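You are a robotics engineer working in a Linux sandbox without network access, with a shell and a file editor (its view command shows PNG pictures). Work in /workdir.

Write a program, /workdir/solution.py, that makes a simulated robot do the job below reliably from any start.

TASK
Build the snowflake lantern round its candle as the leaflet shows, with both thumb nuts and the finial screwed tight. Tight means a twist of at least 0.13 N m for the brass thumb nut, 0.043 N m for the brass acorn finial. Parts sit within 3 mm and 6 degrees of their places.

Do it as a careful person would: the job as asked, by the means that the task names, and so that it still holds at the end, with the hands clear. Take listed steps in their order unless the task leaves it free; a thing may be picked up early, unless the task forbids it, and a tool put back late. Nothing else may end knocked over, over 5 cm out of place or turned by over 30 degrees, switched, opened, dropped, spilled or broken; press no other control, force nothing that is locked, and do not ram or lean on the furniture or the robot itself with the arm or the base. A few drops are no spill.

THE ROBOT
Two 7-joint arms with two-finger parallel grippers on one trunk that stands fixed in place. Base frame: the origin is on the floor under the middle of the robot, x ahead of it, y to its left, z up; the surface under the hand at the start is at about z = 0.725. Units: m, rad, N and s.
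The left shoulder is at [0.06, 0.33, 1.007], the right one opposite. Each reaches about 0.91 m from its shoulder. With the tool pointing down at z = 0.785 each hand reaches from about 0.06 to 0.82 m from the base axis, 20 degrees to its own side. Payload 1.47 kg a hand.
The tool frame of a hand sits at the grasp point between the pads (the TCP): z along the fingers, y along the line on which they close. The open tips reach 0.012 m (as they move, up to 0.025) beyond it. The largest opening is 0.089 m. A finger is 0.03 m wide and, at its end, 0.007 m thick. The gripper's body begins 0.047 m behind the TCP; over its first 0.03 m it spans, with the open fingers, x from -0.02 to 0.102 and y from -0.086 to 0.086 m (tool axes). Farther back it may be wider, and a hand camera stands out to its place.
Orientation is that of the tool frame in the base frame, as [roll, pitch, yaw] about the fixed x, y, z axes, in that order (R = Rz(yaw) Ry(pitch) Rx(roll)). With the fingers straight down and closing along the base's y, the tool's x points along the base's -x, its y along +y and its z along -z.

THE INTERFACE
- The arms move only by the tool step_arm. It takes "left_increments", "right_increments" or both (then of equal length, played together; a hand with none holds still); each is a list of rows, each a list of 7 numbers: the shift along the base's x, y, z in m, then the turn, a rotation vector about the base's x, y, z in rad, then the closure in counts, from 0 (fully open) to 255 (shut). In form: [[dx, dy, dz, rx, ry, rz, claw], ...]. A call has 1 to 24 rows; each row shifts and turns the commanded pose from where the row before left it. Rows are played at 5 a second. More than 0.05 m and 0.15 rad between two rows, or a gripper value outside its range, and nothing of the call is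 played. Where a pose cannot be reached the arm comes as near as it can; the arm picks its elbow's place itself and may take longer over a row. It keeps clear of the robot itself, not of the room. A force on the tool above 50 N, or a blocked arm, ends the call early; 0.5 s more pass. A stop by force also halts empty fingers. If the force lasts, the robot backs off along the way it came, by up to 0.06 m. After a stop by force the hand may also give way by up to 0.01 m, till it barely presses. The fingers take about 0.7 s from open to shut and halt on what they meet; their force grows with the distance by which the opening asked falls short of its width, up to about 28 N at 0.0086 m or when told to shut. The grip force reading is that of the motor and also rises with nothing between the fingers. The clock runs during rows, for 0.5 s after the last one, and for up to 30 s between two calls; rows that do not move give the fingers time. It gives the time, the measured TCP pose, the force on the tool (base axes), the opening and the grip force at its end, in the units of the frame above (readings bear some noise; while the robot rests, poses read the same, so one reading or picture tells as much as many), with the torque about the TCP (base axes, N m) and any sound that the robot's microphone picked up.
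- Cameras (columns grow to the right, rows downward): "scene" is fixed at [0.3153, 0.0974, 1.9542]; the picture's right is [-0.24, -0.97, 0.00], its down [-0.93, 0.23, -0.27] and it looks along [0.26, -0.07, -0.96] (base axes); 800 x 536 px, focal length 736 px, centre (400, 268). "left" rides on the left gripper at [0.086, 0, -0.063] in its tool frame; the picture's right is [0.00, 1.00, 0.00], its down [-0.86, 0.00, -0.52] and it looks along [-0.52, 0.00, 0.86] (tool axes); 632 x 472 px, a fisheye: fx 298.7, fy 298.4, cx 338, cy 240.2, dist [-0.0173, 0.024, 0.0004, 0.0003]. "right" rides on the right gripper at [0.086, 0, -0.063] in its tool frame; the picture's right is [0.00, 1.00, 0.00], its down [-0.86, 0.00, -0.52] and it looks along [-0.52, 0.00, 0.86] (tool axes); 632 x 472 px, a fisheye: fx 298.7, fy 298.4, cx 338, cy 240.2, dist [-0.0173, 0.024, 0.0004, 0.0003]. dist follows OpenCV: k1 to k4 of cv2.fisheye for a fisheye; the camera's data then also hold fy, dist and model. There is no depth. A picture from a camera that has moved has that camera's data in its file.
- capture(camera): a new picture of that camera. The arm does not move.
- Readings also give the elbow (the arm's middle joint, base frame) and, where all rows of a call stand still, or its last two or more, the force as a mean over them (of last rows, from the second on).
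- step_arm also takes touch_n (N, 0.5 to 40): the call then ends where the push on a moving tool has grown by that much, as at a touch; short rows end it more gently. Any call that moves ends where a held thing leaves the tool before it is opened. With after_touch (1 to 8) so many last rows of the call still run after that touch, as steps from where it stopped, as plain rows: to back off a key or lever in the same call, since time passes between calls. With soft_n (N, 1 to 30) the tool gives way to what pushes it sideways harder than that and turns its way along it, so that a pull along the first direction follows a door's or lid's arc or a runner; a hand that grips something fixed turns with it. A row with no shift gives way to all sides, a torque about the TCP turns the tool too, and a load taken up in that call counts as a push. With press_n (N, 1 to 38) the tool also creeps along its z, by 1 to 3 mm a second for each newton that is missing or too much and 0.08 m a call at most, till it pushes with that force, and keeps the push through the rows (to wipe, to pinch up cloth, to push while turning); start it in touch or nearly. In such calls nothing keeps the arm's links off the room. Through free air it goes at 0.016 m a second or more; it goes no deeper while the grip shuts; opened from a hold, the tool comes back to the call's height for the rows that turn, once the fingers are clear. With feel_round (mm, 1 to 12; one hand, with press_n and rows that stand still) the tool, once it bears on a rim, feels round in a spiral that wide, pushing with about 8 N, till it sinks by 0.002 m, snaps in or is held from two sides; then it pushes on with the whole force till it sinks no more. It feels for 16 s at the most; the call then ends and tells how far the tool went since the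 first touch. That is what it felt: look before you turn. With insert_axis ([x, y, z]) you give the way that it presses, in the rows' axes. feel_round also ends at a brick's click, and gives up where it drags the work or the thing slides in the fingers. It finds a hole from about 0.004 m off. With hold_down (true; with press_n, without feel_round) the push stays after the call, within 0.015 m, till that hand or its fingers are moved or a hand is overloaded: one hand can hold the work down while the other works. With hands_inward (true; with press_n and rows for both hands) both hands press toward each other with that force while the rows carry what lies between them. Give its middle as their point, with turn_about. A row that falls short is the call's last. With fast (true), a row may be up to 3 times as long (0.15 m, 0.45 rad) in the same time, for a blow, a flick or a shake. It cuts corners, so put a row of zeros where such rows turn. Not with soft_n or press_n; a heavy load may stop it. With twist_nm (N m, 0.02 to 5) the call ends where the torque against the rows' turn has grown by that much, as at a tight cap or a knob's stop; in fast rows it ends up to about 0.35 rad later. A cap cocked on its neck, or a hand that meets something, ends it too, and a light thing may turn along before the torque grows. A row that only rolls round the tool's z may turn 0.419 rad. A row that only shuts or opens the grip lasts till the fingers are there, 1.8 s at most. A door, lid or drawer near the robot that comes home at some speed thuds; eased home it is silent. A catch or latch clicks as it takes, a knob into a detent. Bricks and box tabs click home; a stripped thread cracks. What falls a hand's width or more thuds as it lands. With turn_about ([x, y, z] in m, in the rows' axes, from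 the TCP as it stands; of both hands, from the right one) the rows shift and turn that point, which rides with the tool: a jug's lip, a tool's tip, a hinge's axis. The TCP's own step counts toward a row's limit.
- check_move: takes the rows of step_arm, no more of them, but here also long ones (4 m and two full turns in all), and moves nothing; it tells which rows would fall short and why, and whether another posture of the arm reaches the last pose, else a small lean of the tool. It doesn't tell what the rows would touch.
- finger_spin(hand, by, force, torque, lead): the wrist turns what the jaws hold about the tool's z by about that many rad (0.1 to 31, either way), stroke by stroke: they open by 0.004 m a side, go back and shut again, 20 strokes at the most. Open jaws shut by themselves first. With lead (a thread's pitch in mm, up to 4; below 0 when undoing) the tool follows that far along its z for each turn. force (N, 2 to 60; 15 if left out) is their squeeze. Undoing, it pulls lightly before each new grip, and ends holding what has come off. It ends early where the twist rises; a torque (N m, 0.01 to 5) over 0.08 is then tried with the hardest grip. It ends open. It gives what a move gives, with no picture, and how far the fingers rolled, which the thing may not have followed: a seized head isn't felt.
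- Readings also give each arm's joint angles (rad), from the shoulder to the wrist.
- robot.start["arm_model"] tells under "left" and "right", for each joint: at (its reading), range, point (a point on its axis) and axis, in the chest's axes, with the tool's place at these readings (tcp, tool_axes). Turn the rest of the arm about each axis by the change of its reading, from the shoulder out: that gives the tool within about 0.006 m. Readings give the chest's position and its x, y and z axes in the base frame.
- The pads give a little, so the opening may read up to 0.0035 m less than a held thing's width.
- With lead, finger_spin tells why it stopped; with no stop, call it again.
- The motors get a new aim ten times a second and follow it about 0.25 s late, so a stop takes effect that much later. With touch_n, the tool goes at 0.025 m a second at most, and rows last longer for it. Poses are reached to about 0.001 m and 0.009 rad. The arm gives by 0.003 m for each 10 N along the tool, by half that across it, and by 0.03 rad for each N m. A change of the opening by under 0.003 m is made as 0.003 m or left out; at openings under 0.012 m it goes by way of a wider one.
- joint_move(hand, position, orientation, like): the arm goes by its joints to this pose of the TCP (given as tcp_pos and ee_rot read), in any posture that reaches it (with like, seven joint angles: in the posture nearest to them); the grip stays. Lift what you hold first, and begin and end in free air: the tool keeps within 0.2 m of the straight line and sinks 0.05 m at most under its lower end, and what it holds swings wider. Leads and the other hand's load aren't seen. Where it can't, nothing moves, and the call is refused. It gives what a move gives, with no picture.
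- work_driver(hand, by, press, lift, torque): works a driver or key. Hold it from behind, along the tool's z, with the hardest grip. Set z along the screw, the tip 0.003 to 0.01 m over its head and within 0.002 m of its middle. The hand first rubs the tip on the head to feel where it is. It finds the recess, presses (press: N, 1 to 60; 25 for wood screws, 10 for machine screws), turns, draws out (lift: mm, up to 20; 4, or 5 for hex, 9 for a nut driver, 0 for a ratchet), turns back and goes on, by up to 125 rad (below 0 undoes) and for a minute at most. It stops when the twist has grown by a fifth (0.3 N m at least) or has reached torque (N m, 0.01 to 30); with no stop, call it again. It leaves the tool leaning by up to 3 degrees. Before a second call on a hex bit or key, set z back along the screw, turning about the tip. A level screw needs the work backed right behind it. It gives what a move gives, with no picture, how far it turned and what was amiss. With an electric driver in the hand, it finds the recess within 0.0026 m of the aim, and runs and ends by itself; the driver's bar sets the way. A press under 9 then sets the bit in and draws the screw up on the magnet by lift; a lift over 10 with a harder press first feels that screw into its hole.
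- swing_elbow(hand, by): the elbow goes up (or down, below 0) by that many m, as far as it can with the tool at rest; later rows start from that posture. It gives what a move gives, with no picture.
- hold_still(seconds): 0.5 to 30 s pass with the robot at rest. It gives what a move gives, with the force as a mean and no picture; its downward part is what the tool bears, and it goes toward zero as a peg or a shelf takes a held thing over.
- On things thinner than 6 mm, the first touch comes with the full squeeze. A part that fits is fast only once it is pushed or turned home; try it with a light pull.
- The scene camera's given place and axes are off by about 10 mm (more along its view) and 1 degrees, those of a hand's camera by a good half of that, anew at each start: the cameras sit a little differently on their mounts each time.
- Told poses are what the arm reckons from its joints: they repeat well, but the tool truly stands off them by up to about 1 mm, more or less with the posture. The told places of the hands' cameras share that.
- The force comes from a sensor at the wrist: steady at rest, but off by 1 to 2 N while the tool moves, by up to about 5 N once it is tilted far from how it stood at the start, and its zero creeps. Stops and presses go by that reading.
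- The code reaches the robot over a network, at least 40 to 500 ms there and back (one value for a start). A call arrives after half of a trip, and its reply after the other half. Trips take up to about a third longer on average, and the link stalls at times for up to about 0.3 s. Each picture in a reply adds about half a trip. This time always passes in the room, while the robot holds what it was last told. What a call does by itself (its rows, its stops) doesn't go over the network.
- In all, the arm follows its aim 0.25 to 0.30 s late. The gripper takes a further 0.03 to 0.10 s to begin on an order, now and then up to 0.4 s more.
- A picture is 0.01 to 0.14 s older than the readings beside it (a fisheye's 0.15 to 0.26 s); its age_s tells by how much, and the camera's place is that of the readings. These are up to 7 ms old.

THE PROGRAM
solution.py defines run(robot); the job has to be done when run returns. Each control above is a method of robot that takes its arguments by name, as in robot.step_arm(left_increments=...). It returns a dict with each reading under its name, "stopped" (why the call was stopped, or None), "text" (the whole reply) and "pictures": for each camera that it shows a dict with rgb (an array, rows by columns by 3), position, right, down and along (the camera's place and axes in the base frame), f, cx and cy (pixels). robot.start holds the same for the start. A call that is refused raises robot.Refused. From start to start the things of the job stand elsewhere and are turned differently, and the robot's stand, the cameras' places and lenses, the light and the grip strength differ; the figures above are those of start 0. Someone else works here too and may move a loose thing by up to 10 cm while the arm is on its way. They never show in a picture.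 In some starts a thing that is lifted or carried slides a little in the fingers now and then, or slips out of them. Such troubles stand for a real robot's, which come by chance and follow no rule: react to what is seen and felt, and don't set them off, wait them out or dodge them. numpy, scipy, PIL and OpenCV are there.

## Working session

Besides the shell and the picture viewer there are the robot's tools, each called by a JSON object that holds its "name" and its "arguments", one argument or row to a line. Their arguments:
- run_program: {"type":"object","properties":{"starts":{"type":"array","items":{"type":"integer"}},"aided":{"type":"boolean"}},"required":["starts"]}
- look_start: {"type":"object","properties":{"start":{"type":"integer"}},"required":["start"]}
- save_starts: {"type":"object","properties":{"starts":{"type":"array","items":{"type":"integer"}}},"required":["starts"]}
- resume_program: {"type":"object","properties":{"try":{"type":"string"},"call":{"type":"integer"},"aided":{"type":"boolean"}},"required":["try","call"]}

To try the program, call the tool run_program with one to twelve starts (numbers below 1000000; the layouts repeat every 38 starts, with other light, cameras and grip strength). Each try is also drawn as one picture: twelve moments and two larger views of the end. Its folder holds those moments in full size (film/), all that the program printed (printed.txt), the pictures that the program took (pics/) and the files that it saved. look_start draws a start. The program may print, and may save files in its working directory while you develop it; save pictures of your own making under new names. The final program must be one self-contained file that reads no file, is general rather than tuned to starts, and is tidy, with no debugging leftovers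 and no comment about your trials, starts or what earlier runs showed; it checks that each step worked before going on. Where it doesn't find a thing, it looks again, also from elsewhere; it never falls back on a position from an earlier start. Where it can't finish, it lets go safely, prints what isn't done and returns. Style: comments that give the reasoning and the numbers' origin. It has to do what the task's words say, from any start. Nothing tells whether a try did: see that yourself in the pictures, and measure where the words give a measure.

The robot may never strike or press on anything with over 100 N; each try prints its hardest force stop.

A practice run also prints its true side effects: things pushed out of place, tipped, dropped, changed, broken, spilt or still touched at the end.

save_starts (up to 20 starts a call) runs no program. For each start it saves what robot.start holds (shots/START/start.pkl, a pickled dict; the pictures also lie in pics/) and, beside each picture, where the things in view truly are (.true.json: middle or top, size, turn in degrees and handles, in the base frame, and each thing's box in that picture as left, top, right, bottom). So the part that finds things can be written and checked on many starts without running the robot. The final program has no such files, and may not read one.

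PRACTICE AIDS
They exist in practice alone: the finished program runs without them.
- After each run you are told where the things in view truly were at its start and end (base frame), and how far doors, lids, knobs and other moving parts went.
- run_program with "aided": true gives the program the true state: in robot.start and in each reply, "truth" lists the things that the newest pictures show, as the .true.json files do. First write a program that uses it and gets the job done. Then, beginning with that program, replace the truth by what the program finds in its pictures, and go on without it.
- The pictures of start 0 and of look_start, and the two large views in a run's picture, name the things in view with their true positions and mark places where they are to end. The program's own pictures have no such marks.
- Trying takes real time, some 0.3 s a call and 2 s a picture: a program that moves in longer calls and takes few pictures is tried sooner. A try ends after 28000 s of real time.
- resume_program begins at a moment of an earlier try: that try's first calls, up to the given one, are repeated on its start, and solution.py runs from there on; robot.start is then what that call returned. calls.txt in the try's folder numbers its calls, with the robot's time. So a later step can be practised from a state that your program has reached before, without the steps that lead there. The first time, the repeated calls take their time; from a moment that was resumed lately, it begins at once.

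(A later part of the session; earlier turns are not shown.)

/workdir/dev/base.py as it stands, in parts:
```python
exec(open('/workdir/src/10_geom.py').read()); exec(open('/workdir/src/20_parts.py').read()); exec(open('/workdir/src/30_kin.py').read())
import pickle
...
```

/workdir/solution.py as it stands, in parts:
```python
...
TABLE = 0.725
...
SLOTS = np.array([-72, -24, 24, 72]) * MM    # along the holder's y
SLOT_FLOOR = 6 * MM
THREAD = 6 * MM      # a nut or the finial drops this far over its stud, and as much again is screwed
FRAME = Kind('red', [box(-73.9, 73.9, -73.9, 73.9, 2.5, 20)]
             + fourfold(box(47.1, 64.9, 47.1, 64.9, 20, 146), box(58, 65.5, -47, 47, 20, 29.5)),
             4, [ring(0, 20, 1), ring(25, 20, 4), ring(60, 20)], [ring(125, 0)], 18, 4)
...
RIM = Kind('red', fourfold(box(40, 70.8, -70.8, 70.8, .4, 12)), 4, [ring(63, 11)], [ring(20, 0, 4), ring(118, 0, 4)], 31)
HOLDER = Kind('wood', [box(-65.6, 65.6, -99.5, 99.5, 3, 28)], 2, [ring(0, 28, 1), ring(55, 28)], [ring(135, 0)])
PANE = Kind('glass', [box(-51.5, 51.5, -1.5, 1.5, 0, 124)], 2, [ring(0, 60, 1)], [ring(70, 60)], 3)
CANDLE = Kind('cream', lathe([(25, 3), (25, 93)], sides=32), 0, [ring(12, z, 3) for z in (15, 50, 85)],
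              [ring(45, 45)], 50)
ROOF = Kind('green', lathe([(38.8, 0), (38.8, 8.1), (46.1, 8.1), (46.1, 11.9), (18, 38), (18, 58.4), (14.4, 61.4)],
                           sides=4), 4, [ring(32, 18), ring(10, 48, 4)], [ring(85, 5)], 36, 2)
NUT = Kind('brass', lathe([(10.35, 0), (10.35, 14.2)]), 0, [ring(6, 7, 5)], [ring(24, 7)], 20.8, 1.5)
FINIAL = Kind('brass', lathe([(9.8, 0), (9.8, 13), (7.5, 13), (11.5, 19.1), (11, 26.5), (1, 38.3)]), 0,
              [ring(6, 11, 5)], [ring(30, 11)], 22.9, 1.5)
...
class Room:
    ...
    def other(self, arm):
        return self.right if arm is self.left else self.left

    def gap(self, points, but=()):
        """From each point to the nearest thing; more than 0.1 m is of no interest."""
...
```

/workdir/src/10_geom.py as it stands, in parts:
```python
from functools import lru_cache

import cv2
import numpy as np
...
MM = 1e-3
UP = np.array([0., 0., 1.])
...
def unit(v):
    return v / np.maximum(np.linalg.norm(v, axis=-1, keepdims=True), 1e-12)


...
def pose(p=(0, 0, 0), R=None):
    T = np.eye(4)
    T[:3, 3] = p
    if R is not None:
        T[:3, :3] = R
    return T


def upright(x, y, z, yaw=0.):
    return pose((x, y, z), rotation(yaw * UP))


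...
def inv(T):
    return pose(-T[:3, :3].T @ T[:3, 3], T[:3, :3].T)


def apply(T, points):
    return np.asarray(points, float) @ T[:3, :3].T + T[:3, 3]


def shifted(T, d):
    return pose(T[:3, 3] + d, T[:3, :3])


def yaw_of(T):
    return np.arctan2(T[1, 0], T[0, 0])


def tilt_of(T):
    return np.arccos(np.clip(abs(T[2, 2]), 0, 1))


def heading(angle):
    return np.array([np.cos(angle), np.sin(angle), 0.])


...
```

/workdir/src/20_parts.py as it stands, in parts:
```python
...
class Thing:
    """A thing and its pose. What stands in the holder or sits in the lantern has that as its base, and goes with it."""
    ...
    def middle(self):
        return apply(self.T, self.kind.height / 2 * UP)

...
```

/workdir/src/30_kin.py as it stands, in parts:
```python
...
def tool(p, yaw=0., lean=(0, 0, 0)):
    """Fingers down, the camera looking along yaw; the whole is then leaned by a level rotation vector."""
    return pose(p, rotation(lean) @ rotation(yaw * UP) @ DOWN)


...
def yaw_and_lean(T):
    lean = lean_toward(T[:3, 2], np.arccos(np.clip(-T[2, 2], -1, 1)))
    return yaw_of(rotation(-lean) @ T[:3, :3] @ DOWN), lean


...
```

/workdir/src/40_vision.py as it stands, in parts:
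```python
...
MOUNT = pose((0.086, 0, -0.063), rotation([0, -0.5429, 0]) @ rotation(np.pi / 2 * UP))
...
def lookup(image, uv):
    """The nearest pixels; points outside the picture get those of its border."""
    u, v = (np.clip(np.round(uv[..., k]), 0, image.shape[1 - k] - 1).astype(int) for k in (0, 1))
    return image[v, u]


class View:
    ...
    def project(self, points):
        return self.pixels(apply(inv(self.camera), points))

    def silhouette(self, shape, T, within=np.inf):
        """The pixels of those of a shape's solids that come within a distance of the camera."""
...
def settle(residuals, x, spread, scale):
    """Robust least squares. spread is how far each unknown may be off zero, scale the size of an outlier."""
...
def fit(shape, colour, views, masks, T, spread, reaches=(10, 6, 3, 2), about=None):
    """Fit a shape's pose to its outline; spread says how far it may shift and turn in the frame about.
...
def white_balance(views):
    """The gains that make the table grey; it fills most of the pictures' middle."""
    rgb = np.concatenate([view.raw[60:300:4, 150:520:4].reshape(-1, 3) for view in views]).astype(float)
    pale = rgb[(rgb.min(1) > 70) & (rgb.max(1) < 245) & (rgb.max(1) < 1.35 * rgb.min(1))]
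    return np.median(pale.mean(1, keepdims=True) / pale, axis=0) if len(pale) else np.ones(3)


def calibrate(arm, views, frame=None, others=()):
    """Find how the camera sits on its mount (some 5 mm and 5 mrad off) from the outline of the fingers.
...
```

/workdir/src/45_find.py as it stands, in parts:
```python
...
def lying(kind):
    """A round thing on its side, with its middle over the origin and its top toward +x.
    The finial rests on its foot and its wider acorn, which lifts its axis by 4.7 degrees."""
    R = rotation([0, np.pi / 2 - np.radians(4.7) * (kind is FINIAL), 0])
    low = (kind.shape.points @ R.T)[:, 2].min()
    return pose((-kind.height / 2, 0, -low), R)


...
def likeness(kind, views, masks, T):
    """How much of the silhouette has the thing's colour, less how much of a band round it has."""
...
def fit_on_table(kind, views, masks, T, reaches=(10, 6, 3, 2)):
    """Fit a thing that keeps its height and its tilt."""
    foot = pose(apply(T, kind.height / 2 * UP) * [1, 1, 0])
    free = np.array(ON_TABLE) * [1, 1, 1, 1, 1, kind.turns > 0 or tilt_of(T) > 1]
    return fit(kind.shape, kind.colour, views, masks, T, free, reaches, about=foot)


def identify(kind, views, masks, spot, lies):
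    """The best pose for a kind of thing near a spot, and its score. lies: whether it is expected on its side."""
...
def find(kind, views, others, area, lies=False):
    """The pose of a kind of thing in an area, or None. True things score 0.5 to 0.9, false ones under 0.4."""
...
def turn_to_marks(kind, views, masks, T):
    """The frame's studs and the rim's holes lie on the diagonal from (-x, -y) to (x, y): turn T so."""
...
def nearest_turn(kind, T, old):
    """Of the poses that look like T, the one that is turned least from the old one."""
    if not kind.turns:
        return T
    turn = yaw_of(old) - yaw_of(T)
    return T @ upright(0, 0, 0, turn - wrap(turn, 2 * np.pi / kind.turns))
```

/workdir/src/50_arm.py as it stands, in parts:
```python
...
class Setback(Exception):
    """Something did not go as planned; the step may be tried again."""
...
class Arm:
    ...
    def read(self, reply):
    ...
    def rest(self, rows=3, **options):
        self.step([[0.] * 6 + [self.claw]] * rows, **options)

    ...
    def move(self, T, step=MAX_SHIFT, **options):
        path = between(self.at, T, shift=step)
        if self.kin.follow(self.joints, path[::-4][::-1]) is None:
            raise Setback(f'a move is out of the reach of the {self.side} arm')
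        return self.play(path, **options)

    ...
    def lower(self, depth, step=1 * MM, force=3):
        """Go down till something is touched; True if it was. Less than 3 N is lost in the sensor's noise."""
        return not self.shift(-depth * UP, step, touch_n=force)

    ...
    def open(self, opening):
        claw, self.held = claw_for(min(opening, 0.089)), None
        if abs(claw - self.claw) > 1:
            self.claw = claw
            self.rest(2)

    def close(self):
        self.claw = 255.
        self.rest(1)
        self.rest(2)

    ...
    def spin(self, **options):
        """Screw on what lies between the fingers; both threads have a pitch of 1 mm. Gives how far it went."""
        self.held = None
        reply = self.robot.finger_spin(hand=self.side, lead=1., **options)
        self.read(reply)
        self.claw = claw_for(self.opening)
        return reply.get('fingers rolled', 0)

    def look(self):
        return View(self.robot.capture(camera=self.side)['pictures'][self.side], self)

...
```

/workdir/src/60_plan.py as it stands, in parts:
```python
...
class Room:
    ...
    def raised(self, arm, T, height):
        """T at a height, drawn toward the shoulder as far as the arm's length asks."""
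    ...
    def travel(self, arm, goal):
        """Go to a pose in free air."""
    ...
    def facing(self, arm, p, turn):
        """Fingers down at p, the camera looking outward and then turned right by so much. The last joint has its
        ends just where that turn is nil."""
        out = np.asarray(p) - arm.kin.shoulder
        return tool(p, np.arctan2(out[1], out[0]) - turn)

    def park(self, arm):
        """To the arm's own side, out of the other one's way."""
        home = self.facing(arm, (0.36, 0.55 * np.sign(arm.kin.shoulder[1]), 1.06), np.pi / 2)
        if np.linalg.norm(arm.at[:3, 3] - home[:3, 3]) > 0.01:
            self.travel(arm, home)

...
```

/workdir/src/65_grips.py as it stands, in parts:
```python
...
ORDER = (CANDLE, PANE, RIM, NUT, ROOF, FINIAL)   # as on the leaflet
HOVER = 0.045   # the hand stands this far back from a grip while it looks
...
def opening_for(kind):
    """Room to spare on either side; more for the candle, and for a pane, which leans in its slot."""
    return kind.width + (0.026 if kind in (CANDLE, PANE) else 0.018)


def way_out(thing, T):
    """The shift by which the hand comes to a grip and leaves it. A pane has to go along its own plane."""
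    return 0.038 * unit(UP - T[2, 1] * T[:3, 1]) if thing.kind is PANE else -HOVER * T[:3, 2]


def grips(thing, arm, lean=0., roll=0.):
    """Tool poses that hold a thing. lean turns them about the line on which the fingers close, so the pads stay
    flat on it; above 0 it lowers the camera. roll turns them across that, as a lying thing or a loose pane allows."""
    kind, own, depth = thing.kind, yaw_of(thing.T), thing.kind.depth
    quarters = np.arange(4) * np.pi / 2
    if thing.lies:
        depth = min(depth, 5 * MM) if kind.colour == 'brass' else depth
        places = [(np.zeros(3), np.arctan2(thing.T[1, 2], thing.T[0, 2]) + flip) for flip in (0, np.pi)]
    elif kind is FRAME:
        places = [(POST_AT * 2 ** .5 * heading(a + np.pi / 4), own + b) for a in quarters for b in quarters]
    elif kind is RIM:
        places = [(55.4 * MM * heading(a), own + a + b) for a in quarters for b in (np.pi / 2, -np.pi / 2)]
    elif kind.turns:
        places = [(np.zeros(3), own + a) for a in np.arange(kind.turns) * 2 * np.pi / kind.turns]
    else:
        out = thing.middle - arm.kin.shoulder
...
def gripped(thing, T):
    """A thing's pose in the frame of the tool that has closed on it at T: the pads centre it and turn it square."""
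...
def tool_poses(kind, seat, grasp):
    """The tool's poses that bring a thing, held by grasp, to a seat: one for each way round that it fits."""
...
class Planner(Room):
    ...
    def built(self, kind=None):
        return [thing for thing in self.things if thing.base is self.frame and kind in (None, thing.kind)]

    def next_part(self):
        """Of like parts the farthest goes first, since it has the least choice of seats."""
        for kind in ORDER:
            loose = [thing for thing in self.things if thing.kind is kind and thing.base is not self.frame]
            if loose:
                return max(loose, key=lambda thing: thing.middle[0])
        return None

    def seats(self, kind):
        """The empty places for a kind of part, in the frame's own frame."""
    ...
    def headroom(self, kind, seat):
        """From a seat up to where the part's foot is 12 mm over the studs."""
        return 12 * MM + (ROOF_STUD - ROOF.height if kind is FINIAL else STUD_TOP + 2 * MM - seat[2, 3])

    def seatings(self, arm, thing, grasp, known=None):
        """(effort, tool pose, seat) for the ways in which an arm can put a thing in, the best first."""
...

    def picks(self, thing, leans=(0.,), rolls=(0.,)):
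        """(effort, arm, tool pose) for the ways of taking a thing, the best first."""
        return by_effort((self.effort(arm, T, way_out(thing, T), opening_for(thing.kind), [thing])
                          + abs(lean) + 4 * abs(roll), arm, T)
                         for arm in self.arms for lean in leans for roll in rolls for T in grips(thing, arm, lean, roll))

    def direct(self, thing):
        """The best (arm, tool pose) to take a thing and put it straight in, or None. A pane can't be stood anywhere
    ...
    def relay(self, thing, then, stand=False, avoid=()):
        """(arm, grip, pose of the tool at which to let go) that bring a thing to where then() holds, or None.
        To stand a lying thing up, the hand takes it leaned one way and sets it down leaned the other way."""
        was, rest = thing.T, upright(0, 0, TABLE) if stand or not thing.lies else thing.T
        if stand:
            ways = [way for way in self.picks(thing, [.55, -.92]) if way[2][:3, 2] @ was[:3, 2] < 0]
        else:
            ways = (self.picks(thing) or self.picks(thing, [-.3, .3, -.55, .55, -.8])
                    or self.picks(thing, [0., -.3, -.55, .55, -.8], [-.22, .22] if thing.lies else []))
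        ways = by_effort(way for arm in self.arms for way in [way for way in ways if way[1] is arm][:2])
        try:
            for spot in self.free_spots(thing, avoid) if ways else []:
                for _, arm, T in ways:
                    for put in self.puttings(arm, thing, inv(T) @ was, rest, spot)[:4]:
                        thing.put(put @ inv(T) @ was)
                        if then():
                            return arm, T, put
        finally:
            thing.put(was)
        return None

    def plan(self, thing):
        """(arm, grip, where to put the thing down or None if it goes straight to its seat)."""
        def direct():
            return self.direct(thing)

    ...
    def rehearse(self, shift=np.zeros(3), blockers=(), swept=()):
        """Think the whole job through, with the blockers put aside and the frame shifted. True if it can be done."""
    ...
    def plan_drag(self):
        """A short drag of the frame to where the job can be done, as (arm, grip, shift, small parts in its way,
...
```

```bash
cd /workdir && python - <<'E'
s=open('/workdir/src/65_grips.py').read()
s=s.replace('''def grips(thing, arm, lean=0., roll=0.):''','''def grips(thing, arm, lean=0., roll=0., skew=0.):''')
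s=s.replace('''roll turns them across that, as a lying thing or a loose pane allows."""''','''roll turns them across that, as a lying thing or a loose pane allows.
    skew turns them from square to a lying thing, which the pads then turn straight."""''')
s=s.replace("thing.T[0, 2]) + flip)","thing.T[0, 2]) + skew + flip)")
s=s.replace('''    def picks(self, thing, leans=(0.,), rolls=(0.,)):''','''    def picks(self, thing, leans=(0.,), rolls=(0.,), skews=(0.,)):''')
s=s.replace('''                          + abs(lean) + 4 * abs(roll), arm, T)
                         for arm in self.arms for lean in leans for roll in rolls for T in grips(thing, arm, lean, roll))''','''                          + abs(lean) + 4 * abs(roll) + 2 * abs(skew), arm, T)
                         for arm, lean, roll, skew in product(self.arms, leans, rolls, skews)
                         for T in grips(thing, arm, lean, roll, skew))''')
s=s.replace('''            ways = (self.picks(thing) or self.picks(thing, [-.3, .3, -.55, .55, -.8])
                    or self.picks(thing, [0., -.3, -.55, .55, -.8], [-.22, .22] if thing.lies else []))
''','''            ways = self.picks(thing) or self.picks(thing, [-.3, .3, -.55, .55, -.8, -.92])
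            if thing.lies and not ways:
                ways = self.picks(thing, [0., -.3, -.55, .55, -.8, -.92], [0., -.12, .12, -.22, .22], [0., -.3, .3])
''')
s=s.replace('''        """Of like parts the farthest goes first, since it has the least choice of seats."""
        for kind in ORDER:
            loose = [thing for thing in self.things if thing.kind is kind and thing.base is not self.frame]
            if loose:
                return max(loose, key=lambda thing: thing.middle[0])
''','''        """Of like parts the farthest that can go straight in goes first, since it has the least choice of seats."""
        for kind in ORDER:
            loose = sorted((thing for thing in self.things if thing.kind is kind and thing.base is not self.frame),
                           key=lambda thing: -thing.middle[0])
            if loose:
                return next((thing for thing in loose if not thing.lost and self.direct(thing)), loose[0])
''')
open('/workdir/src/65_grips.py','w').write(s)
s=open('/workdir/src/10_geom.py').read()
s=s.replace("from functools import lru_cache\n","from functools import lru_cache\nfrom itertools import product\n")
open('/workdir/src/10_geom.py','w').write(s)
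E
cat > src/70_job.py <<'E'
# ---------------------------------------------------------------- seeing what is where

TABLE_TOP = (0.2, 1.05, -0.65, 0.65)   # the area that is searched
MOVED = 0.15                           # someone may move a thing by 0.1 m
PARTS = (('frame', FRAME), ('leaflet', LEAFLET), ('rim', RIM), ('holder', HOLDER), ('roof', ROOF),
         ('candle', CANDLE), ('finial', FINIAL), ('nut', NUT), ('other nut', NUT))


def around(p, size=MOVED):
    return p[0] - size, p[0] + size, p[1] - size, p[1] + size


class Watcher(Planner):
    def named(self, name):
        return next((thing for thing in self.things if thing.name == name), None)

    def hiders(self, thing):
        """The things that may hide a thing. Its own panes don't: they are clear."""
        return [other for other in self.others(thing) if not (other.base is thing and other.kind in (PANE, RIM))]

    def visit(self, arm, stations):
        """Pictures from those of the (pose, opening) stations that the arm can get to."""
        self.use(arm)
        views = []
        for T, opening in stations:
            try:
                arm.open(opening)
                self.travel(arm, self.raised(arm, T, T[2, 3]))
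                views.append(arm.look())
            except Setback as trouble:
                print('Left out a viewpoint:', trouble)
        return views

    def overview(self, again=0):
        """Three pictures by each hand from over the leaflet's height. They overlap, so that whatever one hides
        another shows; each time again the viewpoints are others."""
        views = []
        for arm in self.arms:
            side, (x, y, turn) = np.sign(arm.kin.shoulder[1]), [(0, 0, 0), (-.1, .12, .7), (.05, -.08, -.5)][again % 3]
            own = self.visit(arm, [(tool((px + x, side * (py + y), 1.08), side * (yaw + turn)), opening)
                                   for px, py, yaw, opening in ((.5, .42, -1.57, .089), (.54, .1, -1.57, .06),
                                                                (.54, .02, 1.57, .089))])
            if own and arm.mount is MOUNT:
                arm.balance = white_balance(own)
                calibrate(arm, own)
            views += own
        return views

    def enter(self, name, kind, views, area):
        """Find a thing in some pictures and note its pose. True if it was found."""
        thing = self.named(name)
        others = self.hiders(thing) if thing else self.others()
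        T = find(thing.kind if thing else kind, views, others, area, thing.lies if thing else kind is FINIAL)
        if T is None:
            return False
        if thing is None:
            thing = Thing(name, kind, T)
            self.things.append(thing)
            if kind is HOLDER:
                self.things += [Thing('pane', PANE, T @ pose((0, y, SLOT_FLOOR)), thing) for y in SLOTS]
        T = nearest_turn(thing.kind, T, thing.T)
        if kind is RIM or kind is FRAME and not self.built(PANE):
            T = turn_to_marks(kind, views, [view.clear(others, thing) for view in views], T)
        thing.put(T)
        thing.lost = False
        return True

    def survey(self):
        """Find the frame and all loose things afresh, the big ones first so that they are not taken for small ones."""
        views = []
        wanted = [(name, kind) for name, kind in PARTS if not (self.named(name) and self.named(name).base)]
        for again in range(3):
            views += self.overview(again)
            for name, kind in wanted:
                if self.named(name) and kind.colour == 'brass':
                    self.named(name).lost = True
            wanted = [(name, kind) for name, kind in wanted if not self.enter(name, kind, views, TABLE_TOP)]
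            self.frame = self.named('frame')
            if not wanted:
                return
        for name, _ in wanted:
            if self.named(name):
                self.named(name).lost = True
        print('Not found:', ', '.join(name for name, _ in wanted))

    def learn_cameras(self):
        """Each hand looks at the frame from four sides, with its fingers at four openings."""
        for arm in self.arms[::-1]:
            poses = [self.facing(arm, self.frame.T[:3, 3] * [1, 1, 0] + 0.99 * UP, turn) for turn in (.6, 2.2, 3.9, 5.5)]
            views = self.visit(arm, [(shifted(T, -0.03 * T[:3, 0]), opening)
                                     for T, opening in zip(poses, (.02, .089, .05, .089))])
            views = [view for view in views if self.track(view, self.frame)]
            calibrate(arm, views, self.frame, self.hiders(self.frame))

    def track(self, view, thing):
        """Bring the pose of a thing on the table up to date from a picture. True if the picture shows it."""
        kind, masks = thing.kind, [view.clear(self.hiders(thing), thing)]
        if kind.turns:
            T, share = fit_on_table(kind, [view], masks, thing.T, (14, 8, 4, 2, 2))
            score = (share + likeness(kind, [view], masks, T)) / 2
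        else:
            score, T = identify(kind, [view], masks, thing.middle * [1, 1, 0] + TABLE * UP, thing.lies)
        if score < .5:
            return self.enter(thing.name, kind, [view], around(thing.middle))
        thing.put(turn_to_marks(kind, [view], masks, T) if kind is RIM else T)
        return True

    def notice(self, view, *but):
        """Look for the things that are in plain view no longer where they were, so as not to run into them."""
        for thing in self.others(*but):
            if thing.base is None and thing.kind is not LEAFLET and thing is not view.arm.held:
                clear = view.clear(self.hiders(thing), thing)
                shape = view.silhouette(thing.kind.shape, thing.T) > 0
                if (np.count_nonzero(clear & shape) > max(60, .7 * np.count_nonzero(shape))
                        and lookup(clear, view.project(thing.middle))
                        and likeness(thing.kind, [view], [clear], thing.T) < .15):
                    self.enter(thing.name, thing.kind, [view], around(thing.middle))

    def see(self, arm, thing, view=None):
        """Look at a thing on the table. Gives how far it is from where it was thought to be."""
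        view, before = view or arm.look(), apply(thing.T, thing.kind.skin)
        if not self.track(view, thing):
            thing.lost = True
            raise Setback(f'the {thing.name} is not where it was')
        self.notice(view, thing)
        return np.linalg.norm(apply(thing.T, thing.kind.skin) - before, axis=1).max()

    def see_in_hand(self, arm, view):
        """The pads keep a thing centred and square, but it may slide and swing between them."""
        thing = arm.held
        if thing.kind is PANE:   # it is seen edge on
            return
        about = pose(apply(thing.T, thing.kind.held_at * UP), arm.at[:3, :3])
        about[:3, 3] -= arm.at[:3, 1] * (arm.at[:3, 1] @ (about[:3, 3] - arm.at[:3, 3]))
        T, share = fit(thing.kind.shape, thing.kind.colour, [view], [view.clear(self.hiders(thing), thing)], thing.T,
                       [4 * MM, .5 * MM, 2 * MM, .01, .03, .01], (16, 10, 5, 3, 2), about)
        if share > .4:
            arm.hold(thing, T)


# ---------------------------------------------------------------- the job

# Twists to screw to: 1.7 and 2.5 times what counts as tight, since the wrist's reading scatters by 0.03 N m.
TWIST = {NUT: 0.22, FINIAL: 0.11}
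# Where a part that misses its seat comes to rest, over that seat, and by how much it may miss, in mm.
LEDGE = {CANDLE: (7, 1.5), PANE: (150, 1), RIM: (24, 1.2), ROOF: (8.1, 1.4)}


class Job(Watcher):
    def take(self, arm, thing, grip):
        """Take a thing by a planned grip. False if a look shows that the plan no longer fits."""
        target, hold = thing.base or thing, inv(thing.T) @ grip   # a pane is found by its holder
        self.use(arm)
        arm.open(opening_for(thing.kind))
        out = way_out(thing, grip)
        self.travel(arm, self.raised(arm, shifted(grip, out), grip[2, 3] + out[2] + 0.03))
        for near in (True, False):
            if self.see(arm, target) > 0.015:
                return False
            if near:
                arm.move(shifted(thing.T @ hold, out), 20 * MM)
        arm.settle(shifted(thing.T @ hold, out))
        if not arm.move(thing.T @ hold, 5 * MM, touch_n=4) and np.linalg.norm((arm.at - thing.T @ hold)[:3, 3]) > 2.5 * MM:
            raise Setback(f'the fingers met something on their way to the {thing.name}')
        arm.close()
        if not -4 * MM < arm.opening - thing.kind.width < 4 * MM or arm.opening < 1.5 * MM:
            thing.lost = thing.kind is not PANE
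            raise Setback(f'the fingers did not close on the {thing.name} as they should')
        arm.hold(thing, arm.at @ gripped(thing, arm.at))
        if thing.kind is not FRAME:
            arm.shift(out if thing.kind is PANE else 0.01 * UP + out / 2, 10 * MM)
        return True

    def let_go(self, arm, out):
        arm.open(arm.opening + 0.014)
        arm.shift(out, 20 * MM)

    def put_down(self, arm, put):
        """Set the held thing on the table, with the tool as in put."""
        thing, out = arm.held, -HOVER * put[:3, 2]
        self.travel(arm, shifted(put, out))
        view = arm.look()
        self.see_in_hand(arm, view)
        self.notice(view)
        T = put @ arm.grasp
        if self.gap(apply(T, thing.kind.skin), [thing]).min() < 0.01:
            raise Setback(f'the spot for the {thing.name} is no longer free')
        over = apply(T, thing.kind.shape.points)[:, 2].min() - TABLE
        if not arm.move(shifted(put, (7 * MM - over) * UP), 5 * MM, touch_n=4):
            raise Setback(f'the {thing.name} met something on its way down')
        if not arm.lower(0.016):
            raise Setback(f'the {thing.name} did not come to rest on the table')
        self.let_go(arm, out)
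        spot, axis = thing.middle * [1, 1, 0] + TABLE * UP, thing.T[:3, 2]
        thing.put(upright(*spot, np.arctan2(axis[1], axis[0])) @ lying(thing.kind) if thing.lies
                  else upright(*spot, yaw_of(thing.T)))

    def drag_frame(self):
        """Where the job can't be done as things stand, draw the frame nearer by one of its posts."""
        for _ in range(8):
            way = None if self.rehearse() else self.plan_drag()
            if not way:
                return
            arm, grip, shift, blockers, swept = way
            if blockers:
                arm, grip, put = self.relay(blockers[0], lambda: True, avoid=swept)
                if self.take(arm, blockers[0], grip):
                    self.put_down(arm, put)
            elif self.take(arm, self.frame, grip):
                arm.shift(2 * MM * UP)   # this takes most of its weight off the table
                if not arm.shift(shift, 5 * MM, touch_n=12):
                    raise Setback('the frame caught on something')
                arm.lower(5 * MM)
                self.let_go(arm, 0.08 * UP)
                self.frame.put(upright(*self.frame.T[:2, 3], TABLE, yaw_of(self.frame.T)))

    def fetch(self, thing):
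        """Gives the arm that holds a thing so that it can go to its seat."""
        for _ in range(8):
            arm, grip, put = self.plan(thing)
            if self.take(arm, thing, grip):
                if put is None:
                    return arm
                self.put_down(arm, put)
        raise Setback(f'the {thing.name} could not be taken')

    def aim(self, arm, seat):
        """The tool's pose, nearest to its present one, at which the held thing has a pose on the table."""
        T = max(tool_poses(arm.held.kind, seat, arm.grasp), key=lambda T: np.trace(T[:3, :3] @ arm.at[:3, :3].T))
        if not arm.held.kind.turns and tilt_of(T) < .035:   # less tilt than 2 degrees is not seen for sure
            T = tool(T[:3, 3], yaw_and_lean(T)[0])
            T = shifted(T, (seat - T @ arm.grasp)[:3, 3])
        return T

    def bring(self, arm):
        """Carry the held part over a seat, till a look shows the lantern where it was thought to be. Gives the seat."""
        thing = arm.held
        for _ in range(4):
            ways = self.seatings(arm, thing, arm.grasp)
            if not ways:
                break
            _, T, seat = ways[0]
            T = shifted(T, self.headroom(thing.kind, seat) * UP)
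            if thing.kind is RIM:   # it would hide the frame, so that is looked at from a step aside
                self.travel(arm, self.raised(arm, shifted(T, 0.13 * unit((T @ arm.grasp - T)[:3, 3] * [1, 1, 0])), 0.98))
            else:
                self.travel(arm, T)
            view = arm.look()
            self.see_in_hand(arm, view)
            if self.see(arm, self.frame, view) < 6 * MM:
                if thing.kind is RIM:
                    self.travel(arm, T)
                    self.see_in_hand(arm, arm.look())
                return seat
        raise Setback(f'the {thing.name} could not be brought over its seat')

    def height_over(self, arm, seat):
        return (arm.held.T - self.frame.T @ seat)[2, 3]

    def hover(self, arm, place, height):
        """Hold the part's foot exactly over a pose. False if it meets something on the way."""
        T = shifted(self.aim(arm, place), height * UP)
        if np.linalg.norm((T - arm.at)[:3, 3]) > 6 * MM and not arm.move(T, 5 * MM, touch_n=4):
            return False
        arm.settle(T, arm.grasp[:3, 3])
        return True

    def set_in(self, arm, seat):
        """Lower the candle, a pane, the rim or the roof into its seat. Only a part that has found its recess, grooves,
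        studs or window gets down to the seat's height; one that lands higher is tried a little to the side."""
        thing = arm.held
        ledge, step = np.array(LEDGE[thing.kind]) * MM
        offsets = [np.zeros(3)] + [r * step * heading(2 * np.pi * k / n) for r, n in ((1, 6), (2, 10)) for k in range(n)]
        if thing.kind is PANE:   # the grooves are wide; it is the pane's length that only just fits
            offsets = [np.array([k * sign * step, 0, 0]) for k in range(9) for sign in (1, -1)][1:]
        for offset in offsets:
            place = self.frame.T @ seat @ pose(offset)
            if self.hover(arm, place, ledge + 5 * MM):
                edge = 34 * MM if thing.kind is PANE else 9 * MM   # a pane passes the studs' tops and the posts'
                if not arm.lower(edge):
                    way = self.height_over(arm, seat) - 4 * MM
                    if way < 4 * MM or not arm.lower(way, 4 * MM, 8):
                        arm.lower(9 * MM)
                    if abs(self.height_over(arm, seat)) < 2.5 * MM:
                        return
            arm.shift((ledge + 6 * MM - min(ledge, self.height_over(arm, seat))) * UP, 5 * MM)
            self.see_in_hand(arm, arm.look())
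        raise Setback(f'the {thing.name} does not go into its seat')

    def see_stud(self, view, kind, seat):
        """The seat as it lies under its stud, which is seen beside the part in the same picture."""
        place = self.frame.T @ seat
        top = shifted(place, (self.headroom(kind, seat) - 12 * MM - 2 * MM * (kind is NUT)) * UP)
        T, share = fit(STUD, 'brass', [view], [view.clear([view.arm.held])], top, [2 * MM, 2 * MM, 0, 0, 0, 0], (8, 5, 3, 2))
        return (shifted(place, (T - top)[:3, 3]) if share > .4 else place), (top - place)[2, 3]

    def set_on_stud(self, arm, seat):
        """A nut or the finial has found its stud when it has dropped to the start of the thread."""
        thing = arm.held
        for _ in range(4):
            view = arm.look()
            self.see_in_hand(arm, view)
            place, stud = self.see_stud(view, thing.kind, seat)
            if self.hover(arm, place, stud + 3 * MM) and arm.lower(stud + 3 * MM):
                if self.height_over(arm, seat) > THREAD + 2.5 * MM:
                    arm.rest(5, press_n=5, feel_round=3)
                if self.height_over(arm, seat) < THREAD + 2.5 * MM:
                    return
            arm.shift((stud + 12 * MM - self.height_over(arm, seat)) * UP, 5 * MM)
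        raise Setback(f'the {thing.name} does not find its stud')

    def screw(self, arm, thing):
        """Six turns make the thread; then the twist has to rise."""
        rolled = 0
        for _ in range(6):
            rolled += arm.spin(by=31, torque=TWIST[thing.kind])
            if arm.stopped:
                break
        if 'torque asked' not in str(arm.stopped):
            raise Setback(f'the {thing.name} did not come tight: {arm.stopped}')

    def build_in(self, thing):
        arm = self.fetch(thing)
        seat = self.bring(arm)
        if thing.kind in TWIST:
            self.set_on_stud(arm, seat)
            self.screw(arm, thing)
        else:
            self.set_in(arm, seat)
        self.let_go(arm, (0.1 if thing.kind is CANDLE else 0.05) * UP)
        thing.put(self.frame.T @ seat, self.frame)
        if thing.kind is RIM:
            self.frame.kind = CAGE

    def work(self):
        for arm in sorted(self.arms, key=lambda arm: abs(arm.at[1, 3])):
            self.park(arm)
        self.survey()
        self.drag_frame()
        self.learn_cameras()
        while thing := self.next_part():
            self.build_in(thing)
        for arm in self.arms:
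            self.park(arm)


def run(robot):
    Job(robot).work()
E
export OMP_NUM_THREADS=1; (timeout 550 python dev/t11.py 2 38 & timeout 550 python dev/t11.py 21 38; wait) | sort -n
```

```text
2: canR panR11r panL11r panR panR rimR nutR nutR rooL>R finR>R31>R 7s
21: canR panR panR panR panR rimR nutR nutL>R rooL>R finL52>R52>R 22s
```

```bash
cd /workdir; wc -l src/*.py dev/*.py; cat src/10_geom.py src/20_parts.py
```

```text
   141 src/10_geom.py
   138 src/20_parts.py
   101 src/30_kin.py
   210 src/40_vision.py
   115 src/45_find.py
   119 src/50_arm.py
   113 src/60_plan.py
   258 src/65_grips.py
   348 src/70_job.py
    33 dev/ba1.py
    48 dev/ba2.py
    48 dev/ba3.py
    44 dev/ba4.py
    43 dev/base.py
     5 dev/build.py
     8 dev/hook.py
    21 dev/mock0.py
     9 dev/mont.py
    16 dev/mv.py
    17 dev/sh.py
    17 dev/survey.py
     6 dev/t1.py
    21 dev/t10.py
    47 dev/t11.py
    12 dev/t2.py
    14 dev/t3.py
     6 dev/t4.py
    23 dev/t5.py
     7 dev/t6.py
    11 dev/t7.py
     5 dev/t8.py
    14 dev/t9.py
    16 dev/top.py
    12 dev/tr.py
    78 dev/vis.py
    48 dev/vis0.py
  2172 total
from functools import lru_cache
from itertools import product

import cv2
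import numpy as np
from scipy import ndimage
from scipy.spatial.transform import Rotation

MM = 1e-3
UP = np.array([0., 0., 1.])


# ---------------------------------------------------------------- poses (4 x 4 matrices)

def unit(v):
    return v / np.maximum(np.linalg.norm(v, axis=-1, keepdims=True), 1e-12)


def wrap(angle, period=2 * np.pi):
    return (angle + period / 2) % period - period / 2


def rotation(vector):
    return Rotation.from_rotvec(np.asarray(vector, float)).as_matrix()


def rotvec(R):
    return Rotation.from_matrix(R[:3, :3]).as_rotvec()


def pose(p=(0, 0, 0), R=None):
    T = np.eye(4)
    T[:3, 3] = p
    if R is not None:
        T[:3, :3] = R
    return T


def upright(x, y, z, yaw=0.):
    return pose((x, y, z), rotation(yaw * UP))


def nudge(d):
    """The pose of a shift d[:3] and a turn d[3:]."""
    return pose(d[:3], rotation(d[3:]))


def inv(T):
    return pose(-T[:3, :3].T @ T[:3, 3], T[:3, :3].T)


def apply(T, points):
    return np.asarray(points, float) @ T[:3, :3].T + T[:3, 3]


def shifted(T, d):
    return pose(T[:3, 3] + d, T[:3, :3])


def yaw_of(T):
    return np.arctan2(T[1, 0], T[0, 0])


def tilt_of(T):
    return np.arccos(np.clip(abs(T[2, 2]), 0, 1))


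def heading(angle):
    return np.array([np.cos(angle), np.sin(angle), 0.])


# ---------------------------------------------------------------- shapes

def box(x0, x1, y0, y1, z0, z1):
    """A convex solid is a pair of like polygons, bottom and top. Sizes are given in mm."""
    ring = [(x0, y0), (x1, y0), (x1, y1), (x0, y1)]
    return np.array([[(x, y, z) for x, y in ring] for z in (z0, z1)], float) * MM


def lathe(profile, at=(0, 0), sides=20):
    """Solids of a (radius, height) profile in mm; with four sides the radius is the half width."""
    a = (np.arange(sides) + .5) * 2 * np.pi / sides
    grow = 2 ** .5 if sides == 4 else 2 / (1 + np.cos(np.pi / sides))
    rings = [np.c_[at[0] + r * grow * np.cos(a), at[1] + r * grow * np.sin(a), np.full(sides, z)] * MM
             for r, z in profile]
    return [np.array(pair) for pair in zip(rings, rings[1:]) if pair[1][0, 2] > pair[0][0, 2]]


def fourfold(*solids):
    return [s @ rotation(k * np.pi / 2 * UP).T for k in range(4) for s in solids]


class Shape:
    """A union of convex solids, with points strewn along their edges."""

    def __init__(self, solids, spacing=3 * MM, counts=None):
        self.solids, self.planes, edges = solids, [], []
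        for low, top in solids:
            k, middle = len(low), (low.mean(0) + top.mean(0)) / 2
            faces = [(low[i], np.cross(top[(i + 1) % k] - low[i], top[i] - low[(i + 1) % k])) for i in range(k)]
            faces += [(ring[0], np.cross(ring[1] - ring[0], ring[2] - ring[1])) for ring in (low, top)]
            normals = [unit(n) * np.sign(n @ (p - middle)) for p, n in faces]
            self.planes.append(np.array([[*n, n @ p] for n, (p, _) in zip(normals, faces)]))
            for i in range(k):
                j = (i + 1) % k
                edges += [(low[i], low[j], normals[i], normals[k]), (top[i], top[j], normals[i], normals[k + 1]),
                          (low[j], top[j], normals[i], normals[j])]
        a, b, n1, n2 = map(np.array, zip(*edges))
        if counts is None:
            counts = np.maximum(1, np.round(np.linalg.norm(b - a, axis=1) / spacing)).astype(int)
        self.counts = counts
        e = np.repeat(np.arange(len(a)), counts)
        t = np.concatenate([(np.arange(n) + .5) / n for n in counts])
        self.points = a[e] + t[:, None] * (b - a)[e]
        self.along, self.n1, self.n2 = unit(b - a)[e], n1[e], n2[e]
        owner = np.repeat(np.arange(len(solids)), [3 * s.shape[1] for s in solids])[e]
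        self.hulls = [np.r_[solid.reshape(-1, 3), self.points[owner == k][::4]] for k, solid in enumerate(solids)]

    def depth(self, eye, points):
        """Where the rays from eye through the points first meet the shape (1 = at the point, inf = never)."""
        rays, first = points - eye, np.full(len(points), np.inf)
        for planes in self.planes:
            speed = rays @ planes[:, :3].T
            t = (planes[:, 3] - planes[:, :3] @ eye) / np.where(abs(speed) < 1e-12, 1e-12, speed)
            enter, leave = np.where(speed < 0, t, -np.inf).max(1), np.where(speed >= 0, t, np.inf).min(1)
            first = np.where((enter < leave) & (leave > 0), np.minimum(first, enter), first)
        return first

    def outline(self, eye):
        """The points that stand against the background as seen from eye, and the way out at each."""
        rays = self.points - eye
        i = np.flatnonzero((rays * self.n1).sum(1) * (rays * self.n2).sum(1) < 0)
        out = unit(np.cross(self.along[i], rays[i]))
        out *= np.sign((out * (self.n1[i] + self.n2[i])).sum(1))[:, None]
        pixel = np.linalg.norm(rays[i], axis=1, keepdims=True) / 300
        free = np.ones(len(i), bool)
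        for gap in (.5, 3.):
            free &= np.isinf(self.depth(eye, self.points[i] + gap * pixel * out))
        return i[free], out[free]


# ---------------------------------------------------------------- the hand's shape

def finger_reach(opening):
    """How far the tips stand beyond the TCP: they swing on 54 mm links (found by touching the table)."""
    return np.sqrt(0.05415 ** 2 - (opening / 2 - 0.00937) ** 2) - 0.02845


def both_fingers(opening, *solids):
    """Solids given from the inner edge of a finger's tip, placed on both fingers."""
    return [(s + [0, opening / 2, finger_reach(opening)]) * [1, side, 1] for side in (1, -1) for s in solids]


@lru_cache
def finger_tips(opening):
    """Pad, plate and rib of the fingers, as the hand's camera sees them."""
    return Shape(both_fingers(opening, box(-14.4, 13.4, 0, 1.2, -37, -2.53), box(-16, 16.1, 1.2, 7.02, -38, -3.55),
                              box(-8.1, 8.2, 7.02, 13.93, -38, -12.68)), spacing=1.5 * MM)


@lru_cache
def hand_cover(opening):
    """What the fingers and their links hide from the camera, with a margin."""
    return Shape(both_fingers(opening, box(-17, 17, -1, 9, -30, 0), box(-17, 17, -1, 15, -62, -20),
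                              box(-22, 22, 2, 45, -85, -45)), spacing=1.)


def skin(solids, spacing=14 * MM):
    """Points all over the boxes that bound some solids."""
    points = []
    for solid in solids:
        low, high = solid.min((0, 1)), solid.max((0, 1))
        axes = [np.linspace(a, b, 1 + int(np.ceil((b - a) / spacing))) for a, b in zip(low, high)]
        grid = np.stack(np.meshgrid(*axes), -1).reshape(-1, 3)
        points.append(grid[((grid == low) | (grid == high)).any(1)])
    return np.concatenate(points)


@lru_cache
def hand_skin(opening):
    """The whole hand, measured in pictures of the other hand: fingers, links, body, camera, stalk, cable box."""
    wide = 53 + 33 * opening / 0.089
    return skin(both_fingers(opening, box(-15.5, 15.5, 0, 7.3, -12, 0), box(-15.5, 15.5, 0, 14.5, -38, -12),
                             box(-16, 16, 0, 30, -58, -38))
                + [box(-16, 16, -wide, wide, -80, -36 - 20 * opening / 0.089), box(-25, 35, -53, 53, -120, -47),
                   box(-40, 40, -50, 50, -200, -120), box(75, 110, -16, 16, -100, -63),
                   box(35, 80, -6, 6, -125, -90), box(-57, -25, -20, 20, -120, -80)])


# ---------------------------------------------------------------- the parts
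# All sizes were measured in the hands' pictures and by touch. A part's origin is the middle of its foot.

TABLE = 0.725


def ring(radius, z, n=8):
    return np.array([radius * heading(a) + z * UP for a in np.arange(n) * 2 * np.pi / n]) * MM


class Kind:
    """turns: how often the outline repeats round z (0: it is round). core: points that lie in it however it is
    turned. halo: points that lie beside it. hold: the width between the fingers, the height at which they take it
    and how far their tips go past that. extra: solids that are in the way, but not of its colour."""

    def __init__(self, colour, solids, turns, core, halo, hold=(0, 0, 0), spacing=3, extra=()):
        self.colour, self.shape, self.turns = colour, Shape(solids, spacing * MM), turns
        self.core, self.halo = np.vstack(core), np.vstack(halo)
        self.width, self.held_at, self.depth = np.array(hold) * MM
        self.blocks = np.array([(s.min((0, 1)), s.max((0, 1))) for s in [*solids, *extra]])
        self.skin, self.height = skin([*solids, *extra]), self.shape.points[:, 2].max()
        self.radius = np.linalg.norm(self.shape.points[:, :2], axis=1).max()


BASE_TOP, SEAT_FLOOR, POST_TOP, STUD_TOP = 20 * MM, 13 * MM, 146 * MM, 170 * MM
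POST_AT = 56 * MM    # posts, studs, the rim's holes and the panes' grooves lie this far from the middle, each way
SLOTS, SLOT_FLOOR = np.array([-72, -24, 24, 72]) * MM, 6 * MM   # along the holder's y
ROOF_PLUG, ROOF_STUD = 8.1 * MM, 72 * MM
THREAD = 6 * MM      # a nut or the finial drops over its stud till this much is left to be screwed

FRAME = Kind('red', [box(-74, 74, -74, 74, 2.3, 20)]
             + fourfold(box(47.2, 65, 47.2, 65, 20, 146), box(58, 65.3, -47, 47, 20, 29.2)),
             4, [ring(0, 20, 1), ring(25, 20, 4), ring(60, 20)], [ring(125, 0)], (18, 125, 15), 4,
             extra=[box(53, 59, 53, 59, 146, 170), box(-59, -53, -59, -53, 146, 170)])
RIM = Kind('red', fourfold(box(40, 70.8, -70.8, 70.8, .4, 12)), 4, [ring(63, 11)], [ring(20, 0, 4), ring(118, 0, 4)],
           (31, 6.5, 5))
CAGE = Kind('red', FRAME.shape.solids + [solid + POST_TOP * UP for solid in RIM.shape.solids], 4,
            [ring(63, 157)], [ring(135, 0)], spacing=4)   # the frame once the rim is on it
HOLDER = Kind('wood', [box(-65.6, 65.6, -99.5, 99.5, 3, 28)], 2, [ring(0, 28, 1), ring(55, 28)], [ring(135, 0)])
PANE = Kind('glass', [box(-51.5, 51.5, -1.5, 1.5, 0, 124)], 2, [ring(0, 60, 1)], [ring(70, 60)], (3, 110, 14))
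CANDLE = Kind('cream', lathe([(25, 3), (25, 93)], sides=32), 0, [ring(12, z, 3) for z in (15, 50, 85)],
              [ring(45, 45)], (50, 75, 11))
ROOF = Kind('green', lathe([(38.8, 0), (38.8, 8.1), (46.1, 8.1), (46.1, 11.9), (18, 38), (18, 58.4), (14.4, 61.4)],
                           sides=4), 4, [ring(32, 18), ring(10, 48, 4)], [ring(85, 5)], (36, 49, 9), 2,
            extra=[box(-3, 3, -3, 3, 61, 72)])
NUT = Kind('brass', lathe([(10.35, 0), (10.35, 14.2)]), 0, [ring(6, 7, 5)], [ring(24, 7)], (20.8, 8.7, 6), 1.5)
FINIAL = Kind('brass', lathe([(9.8, 0), (9.8, 13), (7.5, 13), (11.5, 19.1), (11, 26.5), (1, 38.3)]), 0,
              [ring(6, 11, 5)], [ring(30, 11)], (22.9, 22, 10), 1.5)
STUD = Shape(lathe([(3, -10), (3, 0)], sides=12), 1 * MM)   # its top is at the origin


def on_leaflet(*places):
    """Points given by how far right of the sheet's middle and how far up it they are; it leans back by 26 degrees."""
    return [np.array([(-96.5 + .438 * up, -right, .9 * up) for right, up in places]) * MM]


# The leaflet is only an obstacle. It is known by its red drawings and by the blank paper between them.
LEAFLET = Kind('red', [box(-96.5 + .487 * z, 96.5 - .2 * z, -210, 210, z, z + 18) for z in range(0, 270, 18)], 1,
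               on_leaflet((-148, 207), (-48, 207), (47, 207), (145, 205), (-146, 118), (-48, 118), (-95, 28),
                          (73, 50), (133, 50), (103, 19), (103, 82)),
               on_leaflet((-170, 50), (-30, 50), (35, 50), (175, 50), (145, 145), (-98, 150), (0, 150), (-98, 230),
                          (0, 230), (97, 230), (103, 50)), spacing=20)


class Thing:
    """A thing and its pose. What stands in the holder or sits in the lantern has that as its base, and goes with it."""

    def __init__(self, name, kind, T, base=None):
        self.name, self.kind, self.lost = name, kind, False
        self.put(T, base)

    def put(self, T, base=None):
        self.base, self.local = base, T if base is None else inv(base.T) @ T

    @property
    def T(self):
        return self.local if self.base is None else self.base.T @ self.local

    @property
    def middle(self):
        return apply(self.T, self.kind.height / 2 * UP)

    @property
    def lies(self):
        return tilt_of(self.T) > 1

    def distance(self, points):
        """From each point to the boxes that bound the thing."""
        local, blocks = apply(inv(self.T), points)[:, None], self.kind.blocks
        return np.linalg.norm(np.maximum(np.maximum(blocks[:, 0] - local, local - blocks[:, 1]), 0), axis=2).min(1)
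```

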